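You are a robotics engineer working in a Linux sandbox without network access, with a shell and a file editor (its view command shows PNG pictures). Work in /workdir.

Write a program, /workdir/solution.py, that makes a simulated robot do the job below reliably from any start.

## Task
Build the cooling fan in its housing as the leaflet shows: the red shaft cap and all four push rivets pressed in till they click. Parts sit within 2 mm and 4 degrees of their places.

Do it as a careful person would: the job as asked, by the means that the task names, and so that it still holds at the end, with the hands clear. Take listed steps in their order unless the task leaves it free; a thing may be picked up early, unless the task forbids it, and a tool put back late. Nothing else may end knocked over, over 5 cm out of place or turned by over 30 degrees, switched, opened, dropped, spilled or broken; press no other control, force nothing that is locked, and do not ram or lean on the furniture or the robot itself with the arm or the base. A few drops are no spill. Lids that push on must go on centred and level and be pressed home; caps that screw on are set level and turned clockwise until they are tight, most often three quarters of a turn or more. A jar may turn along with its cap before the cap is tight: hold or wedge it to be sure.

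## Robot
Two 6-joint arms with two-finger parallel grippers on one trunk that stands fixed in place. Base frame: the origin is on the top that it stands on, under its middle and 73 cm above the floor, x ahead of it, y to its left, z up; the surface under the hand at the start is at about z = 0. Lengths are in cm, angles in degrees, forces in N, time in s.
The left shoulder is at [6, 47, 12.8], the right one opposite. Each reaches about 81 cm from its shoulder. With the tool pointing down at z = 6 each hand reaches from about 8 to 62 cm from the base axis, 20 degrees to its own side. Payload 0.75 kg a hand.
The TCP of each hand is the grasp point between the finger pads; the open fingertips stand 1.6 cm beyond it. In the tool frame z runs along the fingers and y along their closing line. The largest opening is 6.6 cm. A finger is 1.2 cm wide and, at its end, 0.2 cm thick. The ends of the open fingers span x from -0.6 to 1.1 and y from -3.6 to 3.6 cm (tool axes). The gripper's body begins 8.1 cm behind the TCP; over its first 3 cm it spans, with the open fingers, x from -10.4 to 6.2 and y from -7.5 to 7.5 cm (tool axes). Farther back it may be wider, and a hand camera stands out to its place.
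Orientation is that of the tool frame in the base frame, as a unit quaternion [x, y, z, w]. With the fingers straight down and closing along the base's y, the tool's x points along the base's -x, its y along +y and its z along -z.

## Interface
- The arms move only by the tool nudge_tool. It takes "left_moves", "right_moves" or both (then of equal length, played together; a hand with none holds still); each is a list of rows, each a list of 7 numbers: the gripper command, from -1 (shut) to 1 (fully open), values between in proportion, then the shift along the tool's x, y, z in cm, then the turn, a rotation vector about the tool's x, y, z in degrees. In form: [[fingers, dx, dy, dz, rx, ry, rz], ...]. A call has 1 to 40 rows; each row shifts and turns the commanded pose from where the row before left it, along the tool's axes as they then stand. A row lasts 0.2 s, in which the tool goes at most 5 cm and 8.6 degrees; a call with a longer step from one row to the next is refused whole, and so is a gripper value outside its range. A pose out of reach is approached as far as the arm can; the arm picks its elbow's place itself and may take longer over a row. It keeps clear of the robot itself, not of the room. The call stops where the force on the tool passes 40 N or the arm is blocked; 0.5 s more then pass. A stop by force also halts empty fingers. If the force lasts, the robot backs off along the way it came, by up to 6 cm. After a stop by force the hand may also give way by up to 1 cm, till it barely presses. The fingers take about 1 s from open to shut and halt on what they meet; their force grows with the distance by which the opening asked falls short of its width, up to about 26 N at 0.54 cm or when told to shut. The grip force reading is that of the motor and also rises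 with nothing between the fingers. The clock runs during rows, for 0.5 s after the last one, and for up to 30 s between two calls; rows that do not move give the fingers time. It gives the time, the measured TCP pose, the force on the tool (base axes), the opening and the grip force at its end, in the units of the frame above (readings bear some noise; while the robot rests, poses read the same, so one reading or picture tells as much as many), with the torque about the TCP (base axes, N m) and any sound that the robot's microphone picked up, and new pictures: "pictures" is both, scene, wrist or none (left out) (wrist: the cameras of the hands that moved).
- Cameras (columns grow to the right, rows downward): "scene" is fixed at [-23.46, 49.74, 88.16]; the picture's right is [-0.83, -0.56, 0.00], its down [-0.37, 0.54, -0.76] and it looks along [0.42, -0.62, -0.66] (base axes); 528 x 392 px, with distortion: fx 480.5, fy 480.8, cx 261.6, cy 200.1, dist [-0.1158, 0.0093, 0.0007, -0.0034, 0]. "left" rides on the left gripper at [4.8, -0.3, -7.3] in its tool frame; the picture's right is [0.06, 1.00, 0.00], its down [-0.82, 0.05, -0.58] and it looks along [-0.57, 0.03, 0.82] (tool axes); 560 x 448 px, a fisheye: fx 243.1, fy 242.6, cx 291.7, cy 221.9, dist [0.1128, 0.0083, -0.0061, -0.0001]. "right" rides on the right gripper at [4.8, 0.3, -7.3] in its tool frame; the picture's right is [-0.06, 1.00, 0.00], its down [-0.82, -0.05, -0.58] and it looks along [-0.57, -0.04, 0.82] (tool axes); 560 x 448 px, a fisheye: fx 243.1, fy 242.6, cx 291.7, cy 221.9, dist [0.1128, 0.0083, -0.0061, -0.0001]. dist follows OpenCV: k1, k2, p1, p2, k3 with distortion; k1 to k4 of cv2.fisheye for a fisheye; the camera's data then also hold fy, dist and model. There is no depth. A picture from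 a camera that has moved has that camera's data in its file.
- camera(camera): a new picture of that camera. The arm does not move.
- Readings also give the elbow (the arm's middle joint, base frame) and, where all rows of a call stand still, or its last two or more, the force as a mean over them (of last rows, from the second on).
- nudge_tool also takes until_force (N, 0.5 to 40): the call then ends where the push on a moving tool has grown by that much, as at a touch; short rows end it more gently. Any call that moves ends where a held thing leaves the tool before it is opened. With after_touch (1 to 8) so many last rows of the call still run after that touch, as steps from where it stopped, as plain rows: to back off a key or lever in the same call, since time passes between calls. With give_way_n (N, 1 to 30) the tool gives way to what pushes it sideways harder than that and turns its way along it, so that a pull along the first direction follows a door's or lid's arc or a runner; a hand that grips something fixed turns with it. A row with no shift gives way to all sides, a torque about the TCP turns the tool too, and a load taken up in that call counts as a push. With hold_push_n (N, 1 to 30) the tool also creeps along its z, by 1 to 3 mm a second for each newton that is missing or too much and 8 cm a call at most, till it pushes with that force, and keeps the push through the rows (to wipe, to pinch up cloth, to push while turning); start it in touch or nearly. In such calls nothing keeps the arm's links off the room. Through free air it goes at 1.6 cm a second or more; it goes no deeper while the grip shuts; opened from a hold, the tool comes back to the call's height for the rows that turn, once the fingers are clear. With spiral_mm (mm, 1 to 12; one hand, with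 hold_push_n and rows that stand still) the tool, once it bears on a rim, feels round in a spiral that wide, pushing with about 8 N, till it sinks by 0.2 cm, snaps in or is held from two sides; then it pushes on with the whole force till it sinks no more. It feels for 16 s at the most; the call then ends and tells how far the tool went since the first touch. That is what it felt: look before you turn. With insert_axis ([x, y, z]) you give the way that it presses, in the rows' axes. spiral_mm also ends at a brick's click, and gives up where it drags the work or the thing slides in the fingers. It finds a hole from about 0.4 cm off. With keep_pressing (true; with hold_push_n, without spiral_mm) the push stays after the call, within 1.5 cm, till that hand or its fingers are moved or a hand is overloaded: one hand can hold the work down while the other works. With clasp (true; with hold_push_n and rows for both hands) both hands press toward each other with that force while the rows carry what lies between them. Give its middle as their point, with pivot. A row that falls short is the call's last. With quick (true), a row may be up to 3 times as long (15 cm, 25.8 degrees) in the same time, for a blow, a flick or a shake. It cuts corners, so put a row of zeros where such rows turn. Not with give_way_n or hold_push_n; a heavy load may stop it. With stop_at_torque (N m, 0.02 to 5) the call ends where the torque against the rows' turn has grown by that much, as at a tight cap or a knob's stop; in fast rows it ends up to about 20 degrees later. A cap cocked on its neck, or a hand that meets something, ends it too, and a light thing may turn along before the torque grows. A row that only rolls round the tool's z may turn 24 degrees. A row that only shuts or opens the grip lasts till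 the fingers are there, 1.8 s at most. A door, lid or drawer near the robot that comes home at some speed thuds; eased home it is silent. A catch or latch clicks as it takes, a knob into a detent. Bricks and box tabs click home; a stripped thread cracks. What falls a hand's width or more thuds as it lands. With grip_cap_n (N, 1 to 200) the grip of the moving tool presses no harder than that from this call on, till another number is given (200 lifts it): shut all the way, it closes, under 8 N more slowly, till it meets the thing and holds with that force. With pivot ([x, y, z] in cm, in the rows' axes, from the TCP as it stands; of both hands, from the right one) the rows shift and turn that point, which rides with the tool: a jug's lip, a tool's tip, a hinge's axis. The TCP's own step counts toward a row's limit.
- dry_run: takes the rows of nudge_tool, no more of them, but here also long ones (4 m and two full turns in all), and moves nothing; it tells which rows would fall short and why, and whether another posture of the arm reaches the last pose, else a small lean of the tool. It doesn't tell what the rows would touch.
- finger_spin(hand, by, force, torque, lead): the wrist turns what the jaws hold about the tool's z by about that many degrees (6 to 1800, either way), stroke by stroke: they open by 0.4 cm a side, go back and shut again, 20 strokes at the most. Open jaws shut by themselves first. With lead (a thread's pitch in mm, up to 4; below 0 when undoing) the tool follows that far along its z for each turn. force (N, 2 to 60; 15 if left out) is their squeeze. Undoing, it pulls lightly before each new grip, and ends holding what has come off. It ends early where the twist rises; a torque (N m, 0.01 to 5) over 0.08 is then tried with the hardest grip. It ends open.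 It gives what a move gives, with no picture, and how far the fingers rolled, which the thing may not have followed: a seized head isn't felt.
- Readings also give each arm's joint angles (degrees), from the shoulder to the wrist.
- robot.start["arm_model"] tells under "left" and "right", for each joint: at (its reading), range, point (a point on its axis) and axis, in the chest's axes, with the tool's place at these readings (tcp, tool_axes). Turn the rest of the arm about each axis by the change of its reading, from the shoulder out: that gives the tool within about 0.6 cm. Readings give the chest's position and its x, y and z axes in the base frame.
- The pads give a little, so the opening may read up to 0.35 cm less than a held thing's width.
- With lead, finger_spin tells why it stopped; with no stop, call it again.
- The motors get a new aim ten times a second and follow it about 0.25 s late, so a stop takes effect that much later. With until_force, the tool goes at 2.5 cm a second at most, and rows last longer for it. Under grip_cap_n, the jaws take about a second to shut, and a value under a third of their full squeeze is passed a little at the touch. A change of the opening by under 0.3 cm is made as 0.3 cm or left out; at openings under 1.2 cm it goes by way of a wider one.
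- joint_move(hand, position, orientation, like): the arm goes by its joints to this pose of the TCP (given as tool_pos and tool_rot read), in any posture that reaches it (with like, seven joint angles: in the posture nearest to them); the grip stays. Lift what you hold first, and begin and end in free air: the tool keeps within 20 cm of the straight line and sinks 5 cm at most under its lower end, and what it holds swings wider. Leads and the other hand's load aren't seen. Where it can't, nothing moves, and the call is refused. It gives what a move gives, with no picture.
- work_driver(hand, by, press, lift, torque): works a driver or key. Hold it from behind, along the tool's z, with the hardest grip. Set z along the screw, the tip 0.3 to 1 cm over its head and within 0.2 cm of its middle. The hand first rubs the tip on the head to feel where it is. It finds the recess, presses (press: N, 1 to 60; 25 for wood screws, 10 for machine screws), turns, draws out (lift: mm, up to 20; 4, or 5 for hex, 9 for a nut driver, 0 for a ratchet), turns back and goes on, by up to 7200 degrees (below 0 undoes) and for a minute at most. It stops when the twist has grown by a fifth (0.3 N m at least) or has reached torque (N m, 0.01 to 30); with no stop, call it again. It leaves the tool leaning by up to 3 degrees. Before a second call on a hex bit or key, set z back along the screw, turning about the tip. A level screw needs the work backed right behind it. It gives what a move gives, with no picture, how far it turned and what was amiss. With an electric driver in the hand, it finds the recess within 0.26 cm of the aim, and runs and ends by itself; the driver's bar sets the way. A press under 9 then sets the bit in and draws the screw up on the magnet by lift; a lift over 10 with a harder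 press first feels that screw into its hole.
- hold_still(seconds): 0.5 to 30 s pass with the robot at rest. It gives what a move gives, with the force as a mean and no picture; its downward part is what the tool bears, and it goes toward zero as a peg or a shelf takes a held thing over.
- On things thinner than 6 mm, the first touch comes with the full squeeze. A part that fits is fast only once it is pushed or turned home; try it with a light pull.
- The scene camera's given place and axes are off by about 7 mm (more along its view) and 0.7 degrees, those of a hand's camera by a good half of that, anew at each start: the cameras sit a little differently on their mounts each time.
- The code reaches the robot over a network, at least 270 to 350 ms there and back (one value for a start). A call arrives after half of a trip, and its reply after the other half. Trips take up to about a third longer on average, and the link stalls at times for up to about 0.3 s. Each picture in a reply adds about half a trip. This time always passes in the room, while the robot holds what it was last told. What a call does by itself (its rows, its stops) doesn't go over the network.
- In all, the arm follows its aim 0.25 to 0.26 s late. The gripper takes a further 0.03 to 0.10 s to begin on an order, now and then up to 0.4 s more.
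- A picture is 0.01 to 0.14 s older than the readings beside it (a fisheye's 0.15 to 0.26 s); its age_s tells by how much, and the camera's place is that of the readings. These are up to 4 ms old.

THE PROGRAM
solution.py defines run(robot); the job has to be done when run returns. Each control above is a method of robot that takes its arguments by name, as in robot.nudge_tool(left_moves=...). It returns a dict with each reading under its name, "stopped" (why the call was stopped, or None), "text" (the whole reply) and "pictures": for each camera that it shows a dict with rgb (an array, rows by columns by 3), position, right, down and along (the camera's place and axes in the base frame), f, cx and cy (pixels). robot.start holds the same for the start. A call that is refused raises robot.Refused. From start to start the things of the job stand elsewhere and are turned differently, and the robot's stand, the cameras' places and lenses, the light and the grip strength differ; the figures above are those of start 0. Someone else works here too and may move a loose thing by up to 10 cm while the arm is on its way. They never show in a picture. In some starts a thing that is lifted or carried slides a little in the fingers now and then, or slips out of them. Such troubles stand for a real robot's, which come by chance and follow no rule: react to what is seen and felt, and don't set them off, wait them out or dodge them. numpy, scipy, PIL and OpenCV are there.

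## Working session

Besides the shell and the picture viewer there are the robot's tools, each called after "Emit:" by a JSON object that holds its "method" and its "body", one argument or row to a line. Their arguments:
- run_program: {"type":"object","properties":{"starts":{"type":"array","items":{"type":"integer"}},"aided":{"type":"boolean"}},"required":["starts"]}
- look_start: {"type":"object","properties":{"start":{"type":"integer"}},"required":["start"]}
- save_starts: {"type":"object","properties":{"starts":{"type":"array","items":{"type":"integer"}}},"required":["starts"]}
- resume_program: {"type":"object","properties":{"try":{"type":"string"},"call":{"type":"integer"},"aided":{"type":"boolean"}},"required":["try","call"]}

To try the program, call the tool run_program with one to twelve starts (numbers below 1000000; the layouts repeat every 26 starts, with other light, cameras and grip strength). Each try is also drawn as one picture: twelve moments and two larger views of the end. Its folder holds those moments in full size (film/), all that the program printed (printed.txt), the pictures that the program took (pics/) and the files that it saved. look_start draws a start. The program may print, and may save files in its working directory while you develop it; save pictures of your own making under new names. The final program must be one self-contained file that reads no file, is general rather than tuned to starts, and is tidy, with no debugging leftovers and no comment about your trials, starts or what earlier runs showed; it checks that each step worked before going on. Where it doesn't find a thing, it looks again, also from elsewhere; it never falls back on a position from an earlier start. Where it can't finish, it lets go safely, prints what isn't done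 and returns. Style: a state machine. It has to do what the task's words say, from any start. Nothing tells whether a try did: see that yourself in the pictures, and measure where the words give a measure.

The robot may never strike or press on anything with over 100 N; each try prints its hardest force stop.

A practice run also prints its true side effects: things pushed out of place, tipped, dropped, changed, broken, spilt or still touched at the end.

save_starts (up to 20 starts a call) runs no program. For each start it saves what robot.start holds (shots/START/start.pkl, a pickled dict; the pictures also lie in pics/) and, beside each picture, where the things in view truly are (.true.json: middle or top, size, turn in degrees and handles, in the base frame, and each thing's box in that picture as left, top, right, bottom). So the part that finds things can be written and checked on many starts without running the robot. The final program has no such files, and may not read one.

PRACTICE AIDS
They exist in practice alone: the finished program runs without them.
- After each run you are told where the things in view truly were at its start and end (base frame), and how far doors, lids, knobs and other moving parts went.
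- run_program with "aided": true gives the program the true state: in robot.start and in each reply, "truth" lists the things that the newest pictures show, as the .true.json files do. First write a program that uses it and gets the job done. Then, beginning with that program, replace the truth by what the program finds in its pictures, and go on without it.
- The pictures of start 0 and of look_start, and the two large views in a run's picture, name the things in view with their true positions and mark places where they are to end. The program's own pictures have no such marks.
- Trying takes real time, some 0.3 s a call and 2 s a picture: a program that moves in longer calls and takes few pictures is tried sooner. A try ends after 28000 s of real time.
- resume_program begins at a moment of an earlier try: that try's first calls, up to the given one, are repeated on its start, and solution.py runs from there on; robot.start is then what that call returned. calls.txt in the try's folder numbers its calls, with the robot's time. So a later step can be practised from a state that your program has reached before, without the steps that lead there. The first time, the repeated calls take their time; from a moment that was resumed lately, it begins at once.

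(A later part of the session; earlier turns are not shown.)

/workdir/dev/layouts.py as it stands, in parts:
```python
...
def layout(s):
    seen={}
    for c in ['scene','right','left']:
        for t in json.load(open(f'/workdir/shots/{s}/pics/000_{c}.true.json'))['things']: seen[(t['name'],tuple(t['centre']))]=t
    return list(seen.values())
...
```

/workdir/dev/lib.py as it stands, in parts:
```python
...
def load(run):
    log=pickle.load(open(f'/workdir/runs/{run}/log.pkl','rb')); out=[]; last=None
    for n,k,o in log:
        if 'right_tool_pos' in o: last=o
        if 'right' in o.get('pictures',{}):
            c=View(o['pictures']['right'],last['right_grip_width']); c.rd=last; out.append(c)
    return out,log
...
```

```bash
cd /workdir && cat dev/recorder.py dev/replay.py dev/lib.py dev/layouts.py dev/mont.py; cat /tmp/d3.py; ls runs
```

```text
# ---- development only ----
import pickle, time, traceback, sys, os
np.set_printoptions(precision=2, suppress=True, linewidth=200)
_OUT = []
def say(*a):
    with open('out.txt', 'a') as f:
        print(*a, file=f)
class Recorder:
    def __init__(s, robot):
        s._r = robot; s.Refused = robot.Refused; s.start = robot.start; s.log = [('start', None, s._slim(robot.start))]; s.truth = {}
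        s._note(robot.start)
    def _note(s, o):
        if o.get('truth'): s.truth = o['truth']
    def _slim(s, o):
        o = dict(o); o['pictures'] = {k: {a: b for a, b in p.items() if a != 'rgb'} for k, p in o.get('pictures', {}).items()}
        return o
    def __getattr__(s, name):
        f = getattr(s._r, name)
        def call(**k):
            try: o = f(**k)
            except s.Refused as e:
                s.log.append((name, k, {'refused': str(e)})); say('REFUSED', name, e); raise
            s.log.append((name, k, s._slim(o))); s._note(o)
            return o
        return call
    def save(s):
        pickle.dump(s.log, open('log.pkl', 'wb'))
def recorded(body):
    def run(robot):
        r = Recorder(robot)
        try: body(r)
        except Exception:
            say(traceback.format_exc()); print('EXCEPTION', traceback.format_exc()[-300:])
        finally: r.save()
    return run
"""offline replay of a run's own solution.py:  ns,robot=replay(run)"""
import pickle,glob,os,sys,cv2,numpy as np
class Refused(Exception): pass
class End(BaseException): pass
def full_log(run):
    d=f'/workdir/runs/{run}'; log=pickle.load(open(d+'/log.pkl','rb')); files=sorted(glob.glob(d+'/pics/*_right.png')); k=0
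    n=sum('right' in o.get('pictures',{}) for _,_,o in log); files=files[len(files)-n:]
    for name,kw,o in log:
        if 'right' in o.get('pictures',{}):
            o['pictures']['right']['rgb']=cv2.imread(files[k])[:,:,::-1].copy(); o['file']=files[k]; k+=1
    return log
class Replay:
    Refused=Refused
    def __init__(s,run,until=10**9): s.log=full_log(run); s.start=s.log[0][2]; s.n=0; s.until=until
    def __getattr__(s,name):
        def call(**k):
            s.n+=1
            if s.n>=len(s.log) or s.n>s.until: raise End()
            nm,kw,o=s.log[s.n]
            if nm!=name: print('DIVERGED at',s.n,nm,name); raise End()
            if 'refused' in o: raise Refused(o['refused'])
            return o
        return call
def namespace(path):
    import types
    m=types.ModuleType('sol'); sys.modules['sol']=m; exec(compile(open(path).read(),path,'exec'),m.__dict__); return m
import glob,pickle,os,json,time,sys
os.environ.setdefault('OMP_NUM_THREADS','1'); os.environ.setdefault('OPENBLAS_NUM_THREADS','1')
exec(''.join(open(f).read() for f in sorted(glob.glob('/workdir/src/[0-8]*.py'))))
np.set_printoptions(precision=2,suppress=True,linewidth=170)
def rpose(o,h='right'): return pose(Rotation.from_quat(o[h+'_tool_rot']).as_matrix(),o[h+'_tool_pos'])
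def load(run):
    log=pickle.load(open(f'/workdir/runs/{run}/log.pkl','rb')); out=[]; last=None
    for n,k,o in log:
        if 'right_tool_pos' in o: last=o
        if 'right' in o.get('pictures',{}):
            c=View(o['pictures']['right'],last['right_grip_width']); c.rd=last; out.append(c)
    return out,log
def overlay(view,model,where,camera=None,sc=2,half=None,gamma=.75,txt=''):
    local=inverse(view.camera if camera is None else camera)@where; E=moved(model(view,inverse(local)[:3,3]),local); at,n,ok=traced(view,E,view.hidden)
    miss,con=edge_offsets(view,E,at,n,2)
    im=cv2.resize((255*np.clip(view.rgb[:,:,::-1]/255.,0,1)**gamma).astype(np.uint8),None,fx=sc,fy=sc,interpolation=cv2.INTER_CUBIC)
    for u,o,m,c in zip(at,ok,miss,con):
        x,y=np.round((u+.5)*sc-1).astype(int)
        if 0<=x<im.shape[1] and 0<=y<im.shape[0]: im[y:y+2,x:x+2]=(0,255,255) if not o else (0,255,0) if abs(m)<.8 and c>.0125 else (0,0,255)
    if half:
        c=(at.min(0)+at.max(0))/2*sc; h=int(half*sc); im=np.pad(im,((h,h),(h,h),(0,0))); x,y=np.clip(c.astype(int),0,np.array(im.shape[1::-1])-2*h); im=im[y:y+2*h,x:x+2*h].copy()
    cv2.putText(im,txt,(3,12),0,.45,(0,255,255),1)
    return im
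def sheet(ims,cols,fn='/tmp/a.png'):
    h=max(i.shape[0] for i in ims);w=max(i.shape[1] for i in ims)
    ims=[np.pad(i,((0,h-i.shape[0]),(0,w-i.shape[1]),(0,0))) for i in ims]
    while len(ims)%cols: ims.append(np.zeros_like(ims[0]))
    cv2.imwrite(fn,np.vstack([np.hstack(ims[i:i+cols]) for i in range(0,len(ims),cols)]))
ARM=Arm([6,-47,12.8])
def cal0():
    g,m,o=pickle.load(open('/workdir/dev/cal_006_start0.pkl','rb')); c=Calibration(ARM,g); c.mount=m; c.offsets=o; return c
def byname(run,cal):
    views,_=load(run); names=sorted(f[-13:-10] for f in glob.glob(f'/workdir/runs/{run}/pics/*_right.png'))
    return {n:cal.place(v) for n,v in zip(names,views)}
def shapefit(views,make,p0,where,sd,spread=(1,1,.05,.1,.1,5),reaches=(5,4,3,2,2,2),own=(.04,.04,.04,.1,.1,.1),signs=True):
    """joint fit of shape parameters p, a common pose and small per-view corrections"""
    p=np.array(p0,float); n=len(p); x=np.r_[p,np.zeros(6+6*len(views))]
    def local(x,i): return inverse(views[i].camera)@displaced(displaced(where,x[n:n+6]),x[n+6+6*i:n+12+6*i])
    for reach in reaches:
        data=[]
        for i,v in enumerate(views):
            L=local(x,i); eye=inverse(L)[:3,3]; E,keep=make(x[:n],eye); E=moved(E,L); at,nr,ok=traced(v,E,v.hidden); ok&=keep
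            m,c=edge_offsets(v,E,at,nr,reach); w=np.clip((c-.008)/.03,0,1)*ok
            data.append((eye,at+nr*m[:,None],nr,np.sqrt(w)))
        def res(x):
            r=[(x[:n]-p)/sd,x[n:n+6]/spread,x[n+6:]/np.tile(own,len(views))]
            for i,(eye,t,nr,w) in enumerate(data):
                r.append(w*((views[i].pixels(carry(local(x,i),make(x[:n],eye)[0][:,POINT]))-t)*nr).sum(1)/.5)
            return np.concatenate(r)
        x=least_squares(res,x,loss='cauchy',f_scale=reach*.5,max_nfev=8).x
    return x[:n],[views[i].camera@local(x,i) for i in range(len(views))]

sys.path.insert(0,'/workdir/dev')
from replay import full_log
def survey_data(run,first=5,count=8):
    log=full_log(run); g,m,o,toCal=pickle.load(open(f'/workdir/runs/{run}/cal.pkl','rb')); c=Calibration(ARM,g); c.mount=m; c.offsets=o
    views=[];truth={}
    for n,k,r in log:
        if 'right' in r.get('pictures',{}): v=c.place(View(r['pictures']['right'],r['right_grip_width'])); v.file=r['file']; views.append(v)
        for t in r.get('truth') or []: truth[(t['name'],tuple(t['centre']))]=t
    T=[(t['name'],toCal@placed(*t['centre'],t['yaw']),t) for t in truth.values()]
    return c,views,T
import json,numpy as np
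def layout(s):
    seen={}
    for c in ['scene','right','left']:
        for t in json.load(open(f'/workdir/shots/{s}/pics/000_{c}.true.json'))['things']: seen[(t['name'],tuple(t['centre']))]=t
    return list(seen.values())
def boxd(t,p,half=None):
    a=np.radians(t['yaw']); d=np.array(p[:2])-t['centre'][:2]; l=np.abs([d@[np.cos(a),np.sin(a)],d@[-np.sin(a),np.cos(a)]])-np.array(t['size'][:2])/2
    return np.linalg.norm(np.maximum(l,0))+min(l.max(),0)
if __name__=='__main__':
  for s in range(26):
    L=layout(s); g=lambda n:[t for t in L if t['name']==n]; f=lambda n:(g(n)[0]['centre'][:2]+[int(g(n)[0]['yaw'])] if g(n) else None)
    near=[]
    for t in g('push rivet')+g('shaft cap'):
        d,n=min((boxd(u,t['centre']),u['name']) for u in L if u is not t and u['name'] not in('fan rotor','finger guard'))
        if d<3.5: near.append('%s-%s %.1f'%(t['name'][-3:],n[-7:],d))
    print(s,'H',f('fan housing'),'leaf',f('cooling fan leaflet'),'nb',f('power board leaflet'),'pad',f('grey parts pad'),'rack',f('rivet rack'),len(g('push rivet')),near)
import sys,cv2,numpy as np
# usage: mont.py out cols scale [rot] [crop=x0,y0,x1,y1] files
out,cols,sc=sys.argv[1],int(sys.argv[2]),float(sys.argv[3]); a=sys.argv[4:]
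rot='rot' in a; crop=[x for x in a if x.startswith('crop=')]; gam=[x for x in a if x.startswith('gamma=')]
fs=[x for x in a if x.endswith('.png')]
ims=[]
for f in fs:
    im=cv2.imread(f)
    if crop:
        x0,y0,x1,y1=map(int,crop[0][5:].split(',')); im=im[y0:y1,x0:x1]
    if rot: im=im[::-1,::-1]
    if gam: im=(255*(im/255.)**float(gam[0][6:])).astype(np.uint8)
    im=cv2.resize(im,None,fx=sc,fy=sc,interpolation=cv2.INTER_CUBIC if sc>1 else cv2.INTER_AREA)
    cv2.putText(im,f.split('/')[-1][:-4],(3,12),0,0.45,(0,255,255),1)
    ims.append(im)
h=max(i.shape[0] for i in ims);w=max(i.shape[1] for i in ims)
ims=[np.pad(i,((0,h-i.shape[0]),(0,w-i.shape[1]),(0,0))) for i in ims]
while len(ims)%cols: ims.append(np.zeros_like(ims[0]))
cv2.imwrite(out,np.vstack([np.hstack(ims[i:i+cols]) for i in range(0,len(ims),cols)]))
exec(open('/workdir/dev/lib.py').read())
ims=[]
for run in sys.argv[1:]:
    c,views,T=survey_data(run); views=views[4:]; t0=time.time(); P=Plan(views,ARM.shoulder); print(run,'%.1f'%(time.time()-t0))
    B=P.boards(); print(' boards',[(b[:2,3],heading(b[:3,0]).round(1)) for b in B],[(carry(w@turn(Z*90),[-9.65,0,0])[:2],t['yaw']+90) for n,w,t in T if 'leaflet' in n],'%.1f'%(time.time()-t0))
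    S=[Solid(board_face(b),14.8,21,0) for b in B]+[post(np.eye(4),5,100),post(shift(6,-47),11,10)]; known=[]
    def near(p,name): return min(np.linalg.norm(w[:2,3]-p[:2]) for n,w,t in T if n==name)
    for name,feat,r,ar,model,turns,z,mk in (('fan housing',P.redness,2.2,3.5,housing_edges,range(0,90,6),3,lambda w:Solid(w,6.2,6.2,3.8)),('fan rotor',P.darkness,4.5,6.5,rotor_edges,range(0,52,6),1,lambda w:post(w,5.4,2.4)),('finger guard',P.blueness,5,7.5,guard_edges,range(0,90,6),1,lambda w:post(w,8.4,2.7))):
        line=' '+name; fits=[]
        for p in P.spots(feat,r,ar,S,8 if 'hous' in name else 2):
            f=search(best_views(views,np.r_[p,z],2),model,[placed(*p,0,a) for a in turns],16,(1,1,.15,.5,.5,10)); fits.append(f); line+=' | %.1f>%.1f %d %.2f'%(near(p,name),near(f.pose[:2,3],name),f.matched,f.share)
        print(line,'%.1f'%(time.time()-t0)); f=max(fits,key=lambda f:f.share*f.matched); known.append(mk(f.pose))
        if 'housing' in name: H=f.pose
    for v in views:
        conceal(v,carry(H,lattice([-6.2,6.2],[-6.2,6.2],[0,3.8])))
        for b in B: conceal(v,carry(board_face(b),lattice([-14.8,14.8],[-21,21],[0])))
    P2=Plan(views,ARM.shoulder)
    boxes=P2.boxes(S+known); print(' boxes',['%.1f %.1f %.1f %.1f'%(*inverse(b.to_local)[:2,3],*b.core) for b in boxes])
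    SS=S+known+boxes
    for name,feat,r,ar,model,g in (('shaft cap',P2.redness,.7,1.5,cap_edges,lambda p:[placed(*p)]),('push rivet',P2.whiteness,.5,1.3,rivet_edges,lambda p:[lying(*p,a)@shift(z=-.3) for a in range(0,360,20)])):
        line=' '+name
        for p in P2.spots(feat,r,ar,SS,3 if 'cap' in name else 8):
            f=search(best_views(views,np.r_[p,.6],1),model,g(p),5,(1,1,.1,1,1,15),(3,2,2)); 
            dy=min((np.linalg.norm(w[:2,3]-p),wrapped(heading(f.pose[:3,2])+180-t['yaw'])) for n,w,t in T if n==name)
            line+=' | %.1f %d %.2f y%d'%(dy[0],f.matched,f.share,dy[1])
        print(line,'%.1f'%(time.time()-t0))
    im=cv2.cvtColor(np.clip(np.exp(P2.whiteness)*160,0,255).astype(np.uint8),cv2.COLOR_GRAY2BGR); im[~P2.outside(SS,0)&P2.seen,2]=255; ims.append(im[::-1,::-1])
sheet(ims,2)
002_start1
004_start0
005_start0
006_start0
006_start2
006_start5
007_start0
008_start0
008_start1
009_start0
009_start1
010_start0
011_start0
012_start0
013_start0
014_start1
014_start13
014_start19
014_start24
014_start6
```

View /workdir/start0/pics/000_scene.png

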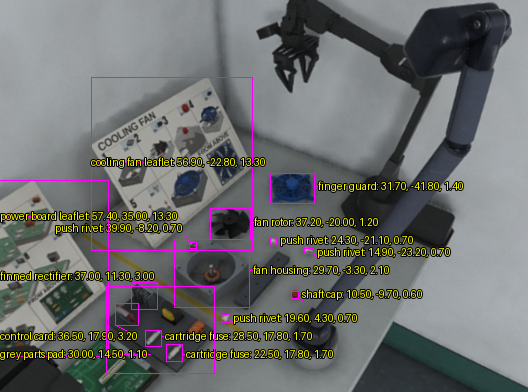

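```bash
cd /workdir && python dev/layouts.py; python - <<'E'
import sys; sys.path.insert(0,'dev')
from layouts import *
for t in layout(0): print(t)
import pickle
for s in range(26):
    st=pickle.load(open(f'shots/{s}/start.pkl','rb')); print(s,st['right_tool_pos'],st['right_tool_rot'],st['left_tool_pos'], [ (t['centre'][:2]) for t in layout(s) if t['name']=='shaft cap'])
E
cat runs/013_start0/out.txt | cut -c1-220 | head -80
```

```text
0 H [29.7, -3.3, 82] leaf [56.9, -22.8, -91] nb [57.4, 35.0, -90] pad [30.0, 14.5, -90] rack None 4 []
1 H [36.0, -10.5, -90] leaf [60.2, -33.9, -86] nb [62.4, 30.0, -90] pad None rack [24.0, -14.0, -90] 4 ['vet-housing 3.1', 'vet-housing 2.0']
2 H [36.1, -6.6, -102] leaf [57.3, -23.9, -90] nb [57.4, 35.0, -90] pad [30.0, 14.5, -90] rack None 4 []
3 H [32.7, -8.9, 110] leaf [57.1, -26.6, -91] nb [57.4, 30.0, -90] pad None rack [19.0, -14.0, -90] 4 []
4 H [34.9, -2.7, 11] leaf [53.9, -21.9, -91] nb [57.4, 35.0, -90] pad None rack [19.0, -9.0, -90] 4 ['vet-et rack 2.1']
5 H [35.7, -3.2, -176] leaf [57.4, -22.0, -90] nb [57.4, 35.0, -90] pad [30.0, 14.5, -90] rack None 4 []
6 H [37.0, -10.9, 92] leaf [59.8, -28.1, -90] nb None pad [35.0, 9.5, -90] rack [24.0, -14.0, -90] 3 []
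7 H [30.0, -7.2, -99] leaf None nb [57.4, 35.0, -90] pad [30.0, 14.5, -90] rack None 4 []
8 H [37.6, -1.5, 71] leaf [57.5, -23.4, -89] nb [57.4, 35.0, -90] pad [30.0, 14.5, -90] rack None 4 []
9 H [39.5, -0.3, 177] leaf None nb None pad [35.0, 14.5, -90] rack [24.0, -9.0, -90] 4 []
10 H [35.6, -5.4, 89] leaf None nb None pad [35.0, 14.5, -90] rack [24.0, -9.0, -90] 4 ['vet-et rack 3.0']
11 H [37.8, -3.4, 19] leaf [57.1, -22.7, -90] nb [57.4, 35.0, -90] pad [30.0, 14.5, -90] rack None 4 []
12 H [36.8, -3.4, -161] leaf [57.4, -22.0, -90] nb [57.4, 35.0, -90] pad None rack [19.0, -9.0, -90] 4 ['vet-housing 2.9']
13 H [42.7, -6.4, 89] leaf None nb None pad [35.0, 14.5, -90] rack [24.0, -9.0, -90] 4 []
14 H [43.4, -3.3, 83] leaf [61.7, -22.6, -90] nb [62.4, 35.0, -90] pad [35.0, 14.5, -90] rack None 4 ['vet-rts pad 2.9']
15 H [36.0, -4.4, -51] leaf [57.1, -23.5, -91] nb [57.4, 35.0, -90] pad [30.0, 14.5, -90] rack None 4 ['vet-rts pad 3.3']
16 H [34.8, -5.1, -68] leaf [55.9, -29.9, -86] nb [57.4, 35.0, -90] pad [30.0, 14.5, -90] rack None 4 []
17 H [41.3, -3.5, -23] leaf [61.8, -25.0, -92] nb None pad [35.0, 14.5, -90] rack None 4 []
18 H [30.8, -4.7, -87] leaf None nb None pad [30.0, 14.5, -90] rack [19.0, -9.0, -90] 4 []
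19 H [29.7, -1.2, -96] leaf None nb None pad [30.0, 14.5, -90] rack [19.0, -9.0, -90] 4 []
20 H [30.2, -0.8, -92] leaf [57.4, -22.0, -90] nb [57.4, 35.0, -90] pad [30.0, 14.5, -90] rack None 4 ['vet-h rivet 3.1', 'vet-h rivet 2.9']
21 H [35.2, -2.2, -107] leaf None nb None pad [30.0, 14.5, -90] rack [19.0, -9.0, -90] 4 []
22 H [39.0, -3.2, 54] leaf None nb [62.4, 35.0, -90] pad [35.0, 14.5, -90] rack None 4 ['vet-housing 3.3']
23 H [31.4, -4.3, -35] leaf None nb None pad [30.0, 14.5, -90] rack [19.0, -9.0, -90] 4 []
24 H [36.6, -4.0, -87] leaf None nb None pad [35.0, 14.5, -90] rack [24.0, -9.0, -90] 4 ['vet-housing 3.0', 'vet-et rack 1.2', 'vet-rts pad 3.4']
25 H [33.0, -1.6, -62] leaf None nb None pad [30.0, 14.5, -90] rack [19.0, -9.0, -90] 4 ['vet-et rack 3.4']
{'name': 'fan housing', 'centre': [29.7, -3.3, 2.1], 'size': [12.4, 12.4, 4.2], 'yaw': 82.0, 'tilt': 0, 'foot_top_z': [0.0, 4.2], 'box': [-13, 46, 27, 112]}
{'name': 'fan rotor', 'centre': [37.2, -20.0, 1.2], 'size': [10.7, 10.8, 2.4], 'yaw': -90.0, 'tilt': 0, 'foot_top_z': [0.0, 2.4]}
{'name': 'finger guard', 'centre': [31.7, -41.8, 1.4], 'size': [11.8, 11.8, 2.7], 'yaw': -52.0, 'tilt': 0, 'foot_top_z': [0.0, 2.7]}
{'name': 'shaft cap', 'centre': [10.5, -9.7, 0.6], 'size': [1.6, 1.6, 1.1], 'yaw': 146.0, 'tilt': 0, 'foot_top_z': [0.0, 1.1]}
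{'name': 'push rivet', 'centre': [24.3, -21.1, 0.7], 'size': [1.3, 1.3, 2.1], 'yaw': -47.0, 'tilt': 90, 'foot_top_z': [0.0, 1.3]}
{'name': 'push rivet', 'centre': [19.6, 4.3, 0.7], 'size': [1.3, 1.3, 2.1], 'yaw': -92.0, 'tilt': 90, 'foot_top_z': [0.0, 1.3]}
{'name': 'push rivet', 'centre': [39.9, -8.2, 0.7], 'size': [1.3, 1.3, 2.1], 'yaw': -178.0, 'tilt': 90, 'foot_top_z': [0.0, 1.3], 'box': [-17, 120, -6, 137]}
{'name': 'push rivet', 'centre': [14.9, -23.2, 0.7], 'size': [1.3, 1.3, 2.1], 'yaw': -159.0, 'tilt': 90, 'foot_top_z': [0.0, 1.3]}
{'name': 'pink parts pad', 'centre': [30.0, 55.5, 0.6], 'size': [12.0, 21.0, 1.2], 'yaw': -90.0, 'tilt': 0, 'foot_top_z': [0.0, 1.2], 'box': [313, -93, 517, 146]}
{'name': 'power board leaflet', 'centre': [57.4, 35.0, 13.3], 'size': [42.0, 19.3, 26.5], 'yaw': -90.0, 'tilt': 0, 'foot_top_z': [0.0, 26.5], 'box': [37, 158, 386, 465]}
{'name': 'control card', 'centre': [36.5, 17.9, 3.2], 'size': [5.4, 1.1, 4.0], 'yaw': 180.0, 'tilt': 5, 'foot_top_z': [1.1, 5.2], 'box': [27, 59, 84, 126]}
{'name': 'cartridge fuse', 'centre': [28.5, 17.8, 1.7], 'size': [3.8, 1.0, 1.0], 'yaw': -90.0, 'tilt': 0, 'foot_top_z': [1.2, 2.2], 'box': [38, 13, 72, 38]}
{'name': 'cartridge fuse', 'centre': [22.5, 17.8, 1.7], 'size': [3.8, 1.0, 1.0], 'yaw': -90.0, 'tilt': 0, 'foot_top_z': [1.2, 2.2], 'box': [30, -41, 70, -10]}
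{'name': 'grey parts pad', 'centre': [30.0, 14.5, 1.1], 'size': [12.0, 21.0, 2.1], 'yaw': -90.0, 'tilt': 0, 'foot_top_z': [0.0, 2.1], 'box': [-19, -76, 155, 146]}
{'name': 'finned rectifier', 'centre': [37.0, 11.3, 3.0], 'size': [5.0, 2.6, 4.5], 'yaw': 0.0, 'tilt': 0, 'foot_top_z': [0.7, 5.2], 'box': [-1, 70, 59, 133]}
{'name': 'cooling fan leaflet', 'centre': [56.9, -22.8, 13.3], 'size': [42.0, 19.3, 26.5], 'yaw': -91.0, 'tilt': 0, 'foot_top_z': [0.0, 26.5], 'box': [-24, 153, 44, 210]}
0 [33.55, -46.15, 31.89] [0.0, 1.0, -0.001, -0.009] [39.44, 47.19, 20.18] [[10.5, -9.7]]
1 [34.49, -41.21, 26.33] [-0.001, 1.0, -0.003, -0.01] [39.59, 47.12, 25.62] [[10.3, -18.9]]
2 [33.53, -45.79, 24.42] [0.0, 1.0, -0.002, -0.009] [39.52, 46.92, 23.73] [[11.5, -7.0]]
3 [29.29, -29.91, 30.52] [0.0, 1.0, -0.005, -0.008] [39.65, 47.1, 29.82] [[37.4, -34.1]]
4 [29.46, -37.56, 29.37] [-0.001, 1.0, -0.004, -0.008] [39.69, 46.89, 28.75] [[24.2, 4.9]]
5 [30.87, -33.79, 32.88] [0.0, 1.0, -0.003, -0.009] [39.44, 47.12, 20.2] [[24.1, 2.9]]
6 [32.82, -34.74, 24.83] [-0.001, 1.0, -0.004, -0.009] [28.77, 0.64, 21.91] [[41.4, -39.4]]
7 [27.06, -32.0, 35.02] [0.0, 1.0, -0.005, -0.007] [39.46, 46.89, 20.22] [[9.2, -22.6]]
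8 [30.43, -36.68, 33.71] [0.001, 1.0, -0.004, -0.007] [39.47, 47.11, 20.21] [[42.5, -39.7]]
9 [33.16, -31.0, 27.74] [-0.001, 1.0, -0.005, -0.009] [28.7, 1.52, 21.95] [[15.4, -9.4]]
10 [32.48, -36.1, 25.83] [-0.001, 1.0, -0.003, -0.008] [35.01, 3.78, 21.93] [[43.6, -37.1]]
11 [31.69, -44.09, 32.6] [0.001, 1.0, -0.003, -0.009] [39.44, 46.85, 20.15] [[7.2, -8.9]]
12 [35.06, -37.07, 29.51] [-0.002, 1.0, -0.004, -0.008] [39.64, 47.12, 28.78] [[6.9, -23.5]]
13 [33.67, -30.24, 27.2] [0.003, 1.0, -0.004, -0.007] [34.7, 6.22, 21.98] [[17.4, -25.0]]
14 [35.28, -37.04, 31.46] [-0.001, 1.0, -0.003, -0.009] [39.45, 46.98, 20.22] [[30.9, -24.3]]
15 [32.35, -45.66, 31.6] [0.0, 1.0, -0.002, -0.009] [39.43, 46.95, 20.21] [[21.4, -45.4]]
16 [27.67, -31.38, 33.19] [-0.001, 1.0, -0.005, -0.008] [39.47, 46.89, 20.19] [[10.5, -5.6]]
17 [43.31, -39.53, 22.19] [0.0, 1.0, -0.002, -0.011] [34.77, 5.64, 21.95] [[42.1, -34.2]]
18 [27.36, -31.77, 33.29] [-0.001, 1.0, -0.006, -0.008] [35.11, 3.14, 21.96] [[26.2, -14.7]]
19 [36.18, -40.94, 30.23] [0.0, 1.0, -0.003, -0.01] [28.79, -0.53, 21.79] [[28.0, -13.0]]
20 [37.66, -44.92, 30.44] [-0.001, 1.0, -0.002, -0.009] [39.69, 46.79, 29.77] [[28.0, -17.9]]
21 [31.69, -33.28, 27.16] [-0.002, 1.0, -0.004, -0.008] [28.73, -0.06, 21.94] [[24.8, -21.6]]
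22 [30.29, -40.05, 34.39] [0.0, 1.0, -0.003, -0.008] [39.43, 47.14, 20.19] [[14.9, -21.9]]
23 [38.31, -40.14, 29.31] [-0.001, 1.0, -0.003, -0.008] [28.8, -0.45, 22.38] [[43.7, -0.3]]
24 [34.63, -30.26, 24.83] [-0.002, 1.0, -0.004, -0.008] [28.75, 1.03, 21.85] [[42.6, -38.3]]
25 [38.38, -37.56, 22.22] [0.0, 1.0, -0.004, -0.008] [28.75, 1.32, 21.86] [[9.0, -12.6]]
{'housing': array([29.44, -3.17,  0.  ]), 'rivet0': array([ 24.05, -20.88,   0.65]), 'rivet1': array([19.3 ,  4.53,  0.65]), 'rivet2': array([39.82, -8.  ,  0.65]), 'rivet3': array([ 14.9 , -23.09,   0.65]), 'guard': arr
== rivet 0
  go 4 [ 56.95   4.13 122.21  -0.5   52.77 -79.57] cost 0.08 miss [ 0.18  0.3   0.2   0.29 -0.5   0.03]
  rfit rivet0 4 65 0.93 [-0.11  0.08  0.05  0.16  0.14 -1.31]
  at [ 0.04  0.07 -0.01 -0.17 -0.08 -0.06]
  grip 1.2 25.9 [ 0.04  0.04 -0.04 -0.21 -0.19 -0.16]
  inhand 11 14 0.35 [-0.27  0.28 -0.1   0.02 -1.43 -0.61] width 1.2
  go 14 [ 31.92   8.03 118.43  -0.72  53.45 -71.46] cost 0.26 miss [ 0.02 -0.01  0.05 -0.13  0.04  0.41]
  stage [ 35. -30.] 100.0 0.25994147584498195 [ 53.    33.96 100.16 -36.46  88.89 145.06]
  lower 0.10 [-0.07 -0.05  0.06] [-4.8, -2.7, 1.9] []
  lower -0.05 [0.05 0.05 0.06] [-0.8, -0.9, 5.5] []
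  rfit rivet0 19 61 0.87 [ 0.04  0.13  0.09 -0.25 -0.05 -0.19]
  TRUTH staged [('push rivet', [35.3, -30.2, 0.7], -170.0, 90, [-0.1, 1.4]), ('push rivet', [19.6, 4.3, 0.7], -92.0, 90, [0.0, 1.3]), ('push rivet', [39.9, -8.2, 0.7], -178.0, 90, [0.0, 1.3]), ('push rivet', [14.9, -23.2
  go 23 [ 52.85  31.76  99.19 -36.17  91.49 143.13] cost 0.00 miss [ 0.07  0.02 -0.    0.09  0.24 -0.16]
  rfit rivet0 23 60 0.52 [-0.08  0.03 -0.08  0.42  0.1   5.92]
  at [ 0.03  0.06  0.07  0.25 -0.06 -0.24] [2.9, 4.4, -2.0]
  rfit rivet0 29 57 0.50 [-0.19 -0.08  0.02 -0.26 -0.1   8.63]
  grip 1.2 26.0 [ 0.    0.02  0.05  0.58 -0.23 -0.14]
  inhand 32 10 0.38 [-0.05  0.27  0.    0.15  0.27  0.1 ] width 1.2
  TRUTH lifted [('push rivet', [35.5, -30.2, 3.7], -161.0, 90, [2.9, 4.5]), ('push rivet', [19.6, 4.3, 0.7], -92.0, 90, [0.0, 1.3]), ('push rivet', [39.9, -8.2, 0.7], -178.0, 90, [0.0, 1.3]), ('push rivet', [14.9, -23.2,
  go 35 [45.25 41.89 60.57 37.68 77.87 96.45] cost 0.12 miss [-0.23 -0.26 -0.12 -0.15  0.23  0.18]
  inhand 35 12 0.57 [-0.01 -0.2  -0.05 -0.06 -0.83 -0.01] width 1.2
  refit guard 35 91 0.88 [ 0.08  0.17 -0.27  0.1   0.09 -0.3 ]
   hole [35.49  1.43  3.98]
  settled 3 [-0.04 -0.01 -0.08] [-0.06 -0.11  0.28]
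  inhand 39 16 0.64 [0.1  0.13 0.04 0.03 0.2  0.02] width 1.2
  refit guard 39 94 0.91 [ 0.07  0.14 -0.28  0.09  0.14 -0.29]
   hole [35.47  1.4   3.97]
  settled 2 [ 0.   -0.01  0.04] [ 0.25  0.25 -0.05]
  TRUTH above [('finger guard', [29.9, -3.1, 4.9], -8.0, 0, [3.5, 6.2]), ('push rivet', [35.6, 1.2, 5.1], -71.0, 8, [4.0, 6.3]), ('push rivet', [19.6, 4.3, 0.7], -92.0, 90, [0.0, 1.3]), ('push rivet', [39.9, -8.2, 0.7], 
  lower 1.10 [0.1  0.09 1.21] [3.7, 4.4, 3.9] []
  lower 0.80 [0.21 0.11 0.93] [-2.6, -2.2, 1.2] []
  lower 0.50 [0.13 0.05 0.63] [1.7, 0.7, 5.5] []
  lower 0.30 [0.13 0.05 0.62] [2.1, 0.7, 6.0] []
  TRUTH held [('push rivet', [35.7, 1.2, 4.2], -71.0, 6, [3.1, 5.4]), ('push rivet', [19.6, 4.3, 0.7], -92.0, 90, [0.0, 1.3]), ('push rivet', [39.9, -8.2, 0.7], -178.0, 90, [0.0, 1.3]), ('push rivet', [14.9, -23.2, 0.7],
  press 3 [ 0.12 -0.01  0.4 ] [-2.0, 0.6, 9.2] []
  press 6 [ 0.13 -0.07  0.29] [-0.6, 3.3, 14.3] ['heard: snap']
  eased [ 0.09 -0.05  0.28] [-0.8, -1.3, 4.1]
  TRUTH done [('fan housing', [29.8, -3.2, 2.1], 82.0, 0, [0.0, 4.2]), ('push rivet', [35.7, 1.2, 4.0], -71.0, 0, [2.9, 5.0]), ('push rivet', [19.6, 4.3, 0.7], -92.0, 90, [0.0, 1.3]), ('push rivet', [39.9, -8.2, 0.7], -1
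== rivet 1
  go 58 [ 68.04  -5.27 134.18  -0.41  50.73  43.81] cost 0.02 miss [ 0.25  0.19  0.03 -0.1  -0.15 -0.31]
  rfit rivet3 58 62 0.89 [-0.14  0.11  0.02 -0.09  0.18 -1.6 ]
  at [ 0.02 -0.02 -0.02 -0.24 -0.08  0.11]
  grip 1.2 26.5 [ 0.01 -0.07 -0.07 -0.38  0.01 -0.03]
  inhand 64 14 0.40 [ 0.1   0.04  0.26  0.01 -0.77  0.03] width 1.2
  go 67 [ 54.03  10.15 115.1   -0.55  54.13  70.67] cost 0.35 miss [ 0.2  -0.01  0.18  0.3  -0.29  0.12]
  stage [ 26. -18.] -19.999999999999993 0.3528345364880555 [  32.08   34.13   99.82   39.54   86.78 -148.77]
  lower 0.10 [ 0.08 -0.1   0.1 ] [-2.7, -4.2, 1.7] []
  lower -0.05 [0.01 0.02 0.01] [1.3, 1.1, 4.0] []
  rfit rivet3 72 60 0.86 [ 0.05  0.19  0.02  0.07  0.19 -0.56]
  TRUTH staged [('push rivet', [35.7, 1.2, 4.0], -71.0, 0, [2.9, 5.0]), ('push rivet', [19.6, 4.3, 0.7], -92.0, 90, [0.0, 1.3]), ('push rivet', [39.9, -8.2, 0.7], -178.0, 90, [0.0, 1.3]), ('push rivet', [26.2, -17.9, 0.7
  go 76 [  32.11   31.31   99.75   40.03   88.67 -146.95] cost 0.00 miss [-0.05  0.02  0.17  0.38 -0.09  0.08]
  rfit rivet3 76 75 0.65 [-0.05  0.02  0.13 -0.07 -0.2   0.4 ]
  at [ 0.    0.01 -0.01  0.3   0.35 -0.37] [5.2, 2.1, -2.9]
  rfit rivet3 82 80 0.65 [ 0.04 -0.02 -0.11  0.09  0.24 -0.26]
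  grip 1.2 26.2 [-0.07 -0.02 -0.06  0.45  0.32 -0.32]
  inhand 85 9 0.45 [ 0.    0.11 -0.01 -0.02 -0.58 -0.01] width 1.2
  TRUTH lifted [('push rivet', [35.7, 1.2, 4.0], -71.0, 0, [2.9, 5.0]), ('push rivet', [19.6, 4.3, 0.7], -92.0, 90, [0.0, 1.3]), ('push rivet', [39.9, -8.2, 0.7], -178.0, 90, [0.0, 1.3]), ('push rivet', [26.4, -17.9, 3.7
  go 89 [55.17 31.27 79.47 39.08 65.8  84.22] cost 0.08 miss [-0.04 -0.18 -0.03 -0.24  0.12  0.08]
  inhand 89 12 0.39 [-0.07  0.14 -0.02  0.09 -0.46  0.07] width 1.2
  refit guard 89 70 0.83 [-0.09 -0.01 -0.29 -0.22 -0.21 -0.51]
   hole [24.94  2.8   3.93]
  settled 2 [ 0.01 -0.04 -0.1 ] [-0.26  0.28 -0.01]
  inhand 92 11 0.65 [ 0.09 -0.19 -0.01 -0.13 -0.72 -0.1 ] width 1.2
  refit guard 92 56 0.79 [-0.07 -0.02 -0.25 -0.02 -0.04 -0.53]
   hole [24.97  2.79  3.99]
  settled 4 [-0.06  0.01 -0.07] [ 0.04 -0.18 -0.35]
  TRUTH above [('finger guard', [29.7, -3.3, 4.9], -8.0, 0, [3.5, 6.2]), ('push rivet', [35.7, 1.2, 4.0], -71.0, 0, [2.9, 5.0]), ('push rivet', [19.6, 4.3, 0.7], -92.0, 90, [0.0, 1.3]), ('push rivet', [39.9, -8.2, 0.7], 
  lower 1.10 [-0.01  0.03  1.12] [-4.1, -5.2, 0.2] []
  lower 0.80 [0.08 0.06 0.85] [0.0, -1.4, 2.4] []
  lower 0.50 [0.09 0.07 0.73] [-0.4, -2.5, 4.5] []
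  lower 0.30 [0.11 0.04 0.41] [0.9, 2.3, 2.0] []
  TRUTH held [('push rivet', [35.7, 1.2, 4.0], -71.0, 0, [2.9, 5.0]), ('push rivet', [19.6, 4.3, 0.7], -92.0, 90, [0.0, 1.3]), ('push rivet', [39.9, -8.2, 0.7], -178.0, 90, [0.0, 1.3]), ('push rivet', [25.3, 2.8, 4.2], -
  press 3 [0.06 0.02 0.24] [0.2, 1.0, 8.5] []
  press 6 [ 0.06 -0.02  0.21] [-0.1, 3.5, 12.6] []
  press 9 [ 0.09 -0.14  0.17] [0.5, 4.8, 15.5] []
  press 12 [ 0.14 -0.2   0.09] [1.5, 8.0, 18.7] ['heard: snap']
  eased [-0.02 -0.13  0.11] [-0.3, -3.0, 1.9]
  TRUTH done [('fan housing', [29.7, -3.3, 2.1], 83.0, 0, [0.0, 4.2]), ('push rivet', [35.6, 1.3, 4.0], -70.0, 0, [2.9, 5.0]), ('push rivet', [19.6, 4.3, 0.7], -92.0, 90, [0.0, 1.3]), ('push rivet', [39.9, -8.2, 0.7], -1
```

```bash
cd /workdir && cat runs/011_start0/out.txt | cut -c1-200 | sed -n 11,80p; cat runs/011_start0/printed.txt | tail -5; python - <<'E'
import sys; sys.path.insert(0,'dev')
import pickle
log=pickle.load(open('runs/013_start0/log.pkl','rb'))
print(log[1][2]['text']); print(log[1][2].keys())
print([ (n,o['text']) for n,k,o in log if n=='dry_run'][:1])
E
```

```text
  go 27 [ 71.26   5.19 112.05 -30.63  35.35  48.7 ] cost -3.79 miss [-0.03  0.02  0.02  0.14  0.2  -0.01]
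cal 27 239 0.93 [ 0.01 -0.03 -0.06  0.16  0.03  0.05] [-0.   -0.4   0.56  0.17  0.22  3.38]
  go 30 [  62.84   27.2    70.01   -0.22   82.33 -140.45] cost -3.25 miss [-0.08  0.1   0.03  0.06 -0.08 -0.09]
cal 30 247 0.93 [-0.01  0.05 -0.01 -0.08 -0.2  -0.03] [-0.   -0.38  0.53  0.17  0.24  3.4 ]
  go 34 [ 60.28  26.96  70.77  -0.1   81.6  136.9 ] cost -3.25 miss [ 0.11  0.   -0.16  0.29 -0.09 -0.02]
cal 34 252 0.95 [-0.06  0.04  0.    0.06 -0.21 -0.06] [-0.   -0.37  0.51  0.16  0.25  3.42]
  go 37 [39.57 31.41 75.3  34.89 81.38 68.2 ] cost -2.76 miss [ 0.04 -0.08  0.12  0.52 -0.21 -0.12]
cal 37 234 0.93 [ 0.   -0.03  0.04 -0.18 -0.07  0.06] [-0.   -0.37  0.52  0.17  0.24  3.38]
  go 41 [  44.24   42.62   52.35   31.48   99.54 -117.47] cost -2.22 miss [ 0.11 -0.04 -0.08  0.03 -0.15 -0.37]
cal 41 244 0.94 [ 0.01  0.03 -0.01 -0.17 -0.09  0.08] [-0.   -0.35  0.49  0.18  0.25  3.35]
  go 45 [41.01 17.63 98.33 -0.38 63.56  7.46] cost 0.00 miss [ 0.13 -0.08  0.06 -0.07 -0.18 -0.04]
pick rotor (120, 0)
  refit rotor 45 135 0.82 [-0.05 -0.01  0.02 -0.13 -0.29 49.6 ]
  at [ 0.   -0.02  0.05  0.18  0.13  0.41]
  grip 4.08 25.8 [-0.01 -0.04  0.01  0.07  0.1   0.41]
  inhand 51 118 0.87 [ 0.01  0.02  0.01 -0.19 -0.39 -0.02] width 4.08
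  go 54 [61.79 31.28 68.3  -0.09 80.73 -3.8 ] cost 0.00 miss [-0.08 -0.16  0.02 -0.07 -0.08 -0.48]
  inhand 54 99 0.73 [-0.   -0.    0.01  0.04 -0.18 -0.02] width 4.08
  housing 44 1.00 [ 0.    0.02  0.01 -0.01 -0.   -0.02]
  settled 4 [-0.01  0.02 -0.02] [-0.33 -0.18  0.06]
  inhand 59 103 0.76 [ 0.    0.   -0.    0.07  0.06  0.09] width 4.08
  housing 65 0.94 [-0.01  0.01 -0.01 -0.03 -0.06  0.01]
  settled 3 [ 0.02 -0.05  0.01] [-0.27 -0.35  0.09]
  lower 3.20 [-0.12  0.02  3.15] [0.3, 0.6, 0.8] []
  lower 2.70 [ 0.   -0.02  2.66] [-4.6, -5.0, -0.9] []
  lower 2.00 [0.03 0.   2.01] [0.9, 2.1, 2.4] []
  lower 1.00 [-0.01 -0.02  0.89] [1.0, 2.1, 2.5] []
  lower 0.50 [-0.02  0.01  0.6 ] [2.9, 3.9, 0.6] []
  lower 0.20 [ 0.01 -0.03  0.09] [1.1, 0.7, 3.6] []
  lower 0.00 [ 0.02 -0.02  0.09] [3.9, 6.2, -1.5] []
  lower -0.20 [0.03 0.03 0.08] [-0.3, 1.4, 9.2] []
  lower -0.40 [0.03 0.03 0.07] [-0.4, 0.5, 12.1] []
  TRUTH held [('fan housing', [29.8, -3.3, 2.1], 82.0, 0, [0.0, 4.2]), ('fan rotor', [29.8, -3.2, 2.2], -59.0, 0, [1.0, 3.5])]
  TRUTH rotor [('fan housing', [29.8, -3.3, 2.1], 82.0, 0, [0.0, 4.2]), ('fan rotor', [29.8, -3.2, 2.2], -59.0, 0, [1.0, 3.4])]
  go 79 [ 73.76  12.5  111.61  19.12  56.42  78.24] cost 1.16 miss [ 0.1   0.16 -0.05 -0.04  0.06  0.04]
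pick cap (195, -16)
  refit cap 79 44 1.00 [-0.09  0.15 -0.11 -0.09 -0.15 -0.  ]
  at [-0.   -0.01 -0.03  0.02  0.28  0.26]
  grip 1.52 25.6 [-0.   -0.08 -0.17  0.2   0.03  0.11]
  inhand 85 17 1.00 [-0.03  0.02  0.09  0.03 -1.16  0.01] width 1.48
  go 88 [54.62 36.81 62.46 15.28 88.43 58.04] cost 0.04 miss [ 0.13 -0.22  0.11  0.07 -0.24 -0.41]
  inhand 88 17 1.00 [ 0.05  0.   -0.1   0.62  1.15  0.19] width 1.52
  housing 128 1.00 [ 0.09  0.01  0.01 -0.02 -0.07 -0.09]
  settled 2 [-0.05  0.01 -0.01] [-0.23  0.02 -0.18]
  inhand 91 17 1.00 [ 0.02 -0.   -0.02 -0.01  0.28 -0.  ] width 1.52
  housing 122 0.99 [ 0.07  0.04  0.02 -0.02 -0.05 -0.08]
  settled 2 [0.01 0.01 0.02] [-0.39  0.4   0.03]
  lower 0.80 [ 0.05 -0.03  0.63] [6.0, 7.7, -0.8] []
  lower 0.50 [ 0.01 -0.08  0.28] [1.3, 2.5, -1.5] []
  lower 0.20 [0.01 0.   0.26] [-4.5, -8.0, 0.1] []
  TRUTH held [('fan housing', [29.8, -3.3, 2.1], 82.0, 0, [0.0, 4.2]), ('shaft cap', [29.8, -3.2, 4.4], 179.0, 0, [3.8, 4.9])]
  press 4 [0.1  0.02 0.03] [-1.9, -1.6, 2.0] []
  press 8 [ 0.05  0.01 -0.1 ] [-1.7, -1.7, 6.1] ['heard: snap']
  press 12 [ 0.08  0.   -0.12] [-3.2, -1.0, 13.7] []
  press 16 [ 0.1   0.02 -0.18] [-0.7, 3.2, 17.1] []
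  press 20 [ 0.11  0.01 -0.2 ] [-3.4, 0.9, 20.6] []
  press 25 [ 0.12  0.01 -0.21] [-3.8, 0.1, 26.1] []
  press 30 [ 0.14  0.01 -0.23] [-4.5, 2.5, 28.1] []
  eased [ 0.07  0.07 -0.01] [-1.9, -5.8, -0.4]
  inhand 106 17 1.00 [ 0.11 -0.   -0.15  0.08  1.74  0.03] width 1.48
  TRUTH cap [('fan housing', [29.9, -3.1, 2.1], 82.0, 0, [0.0, 4.2]), ('fan rotor', [29.8, -3.1, 2.2], -59.0, 0, [1.0, 3.4]), ('shaft cap', [29.9, -3.1, 4.1], 173.0, 0, [3.6, 4.7])]
  go 113 [ 11.48  -8.06 131.54  -0.08  55.84  -0.41] cost 0.00 miss [ 0.11 -0.07  0.19  0.14 -0.28  0.15]
pick guard (60, 0)
  refit guard 113 221 0.89 [-0.23 -0.07 -0.04 -0.06 -0.4  -1.01]
  at [ 0.04  0.01  0.01 -0.09 -0.42 -0.21]
  grip 3.16 25.6 [-0.02  0.07  0.01 -0.22 -0.31  0.13]
  inhand 121 128 0.66 [-0.08  0.04  0.03  0.21 -0.06  0.38] width 3.16
  go 124 [62.18 30.16 68.31 -0.23 80.99  5.5 ] cost 0.00 miss [-0.4   0.03  0.07  0.04 -0.28  0.25]
  inhand 124 146 0.76 [ 0.01  0.   -0.01  0.09 -0.14  0.01] width 3.16
  housing 0 0.00 [0. 0. 0. 0. 0. 0.]
t: 264.8
left_tool_pos: [39.42, 47.18, 20.18]
left_tool_rot: [0.0, 1.0, 0.002, -0.01]
left_ft_force: [0.4, -0.1, 0.6]
left_mean force: [0.15, -0.12, -0.18]
left_ft_torque: [-0.01, -0.02, -0.02]
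left_grip_width: 6.6
left_grasp_force: 0.1
left_joint angles: [-0.2, -3.7, 0.0, 99.4, -0.2, 85.5, -0.2]
left_elbow: [10.0, 47.0, 43.1]
right_tool_pos: [29.86, -2.79, 9.6]
right_tool_rot: [-0.473, 0.881, 0.002, 0.003]
right_ft_force: [1.4, 2.9, -1.8]
right_mean force: [0.92, 1.99, -2.14]
right_ft_torque: [-0.08, -0.03, -0.01]
right_grip_width: 2.16
right_grasp_force: 0.0
right_joint angles: [61.7, 31.3, 0.0, 69.8, -0.1, 78.6, 5.1]
right_elbow: [15.8, -28.79, 35.3]
right joints allow a turn about the tool's z of: [170.0, -180.0]
chest position: [0.0, -0.0, 12.8]
chest axes: [[1.0, 0.0, 0.0], [0.0, 1.0, 0.0], [0.0, 0.0, 1.0]]
dict_keys(['stopped', 'text', 't', 'left_tool_pos', 'left_tool_rot', 'left_ft_force', 'left_mean force', 'left_ft_torque', 'left_grip_width', 'left_grasp_force', 'left_joint angles', 'left_elbow', 'right_tool_pos', 'right_tool_rot', 'right_ft_force', 'right_mean force', 'right_ft_torque', 'right_grip_width', 'right_grasp_force', 'right_joint angles', 'right_elbow', "right joints allow a turn about the tool's z of", 'chest position', 'chest axes', 'truth', 'pictures'])
[('dry_run', 'every row is in reach')]
```

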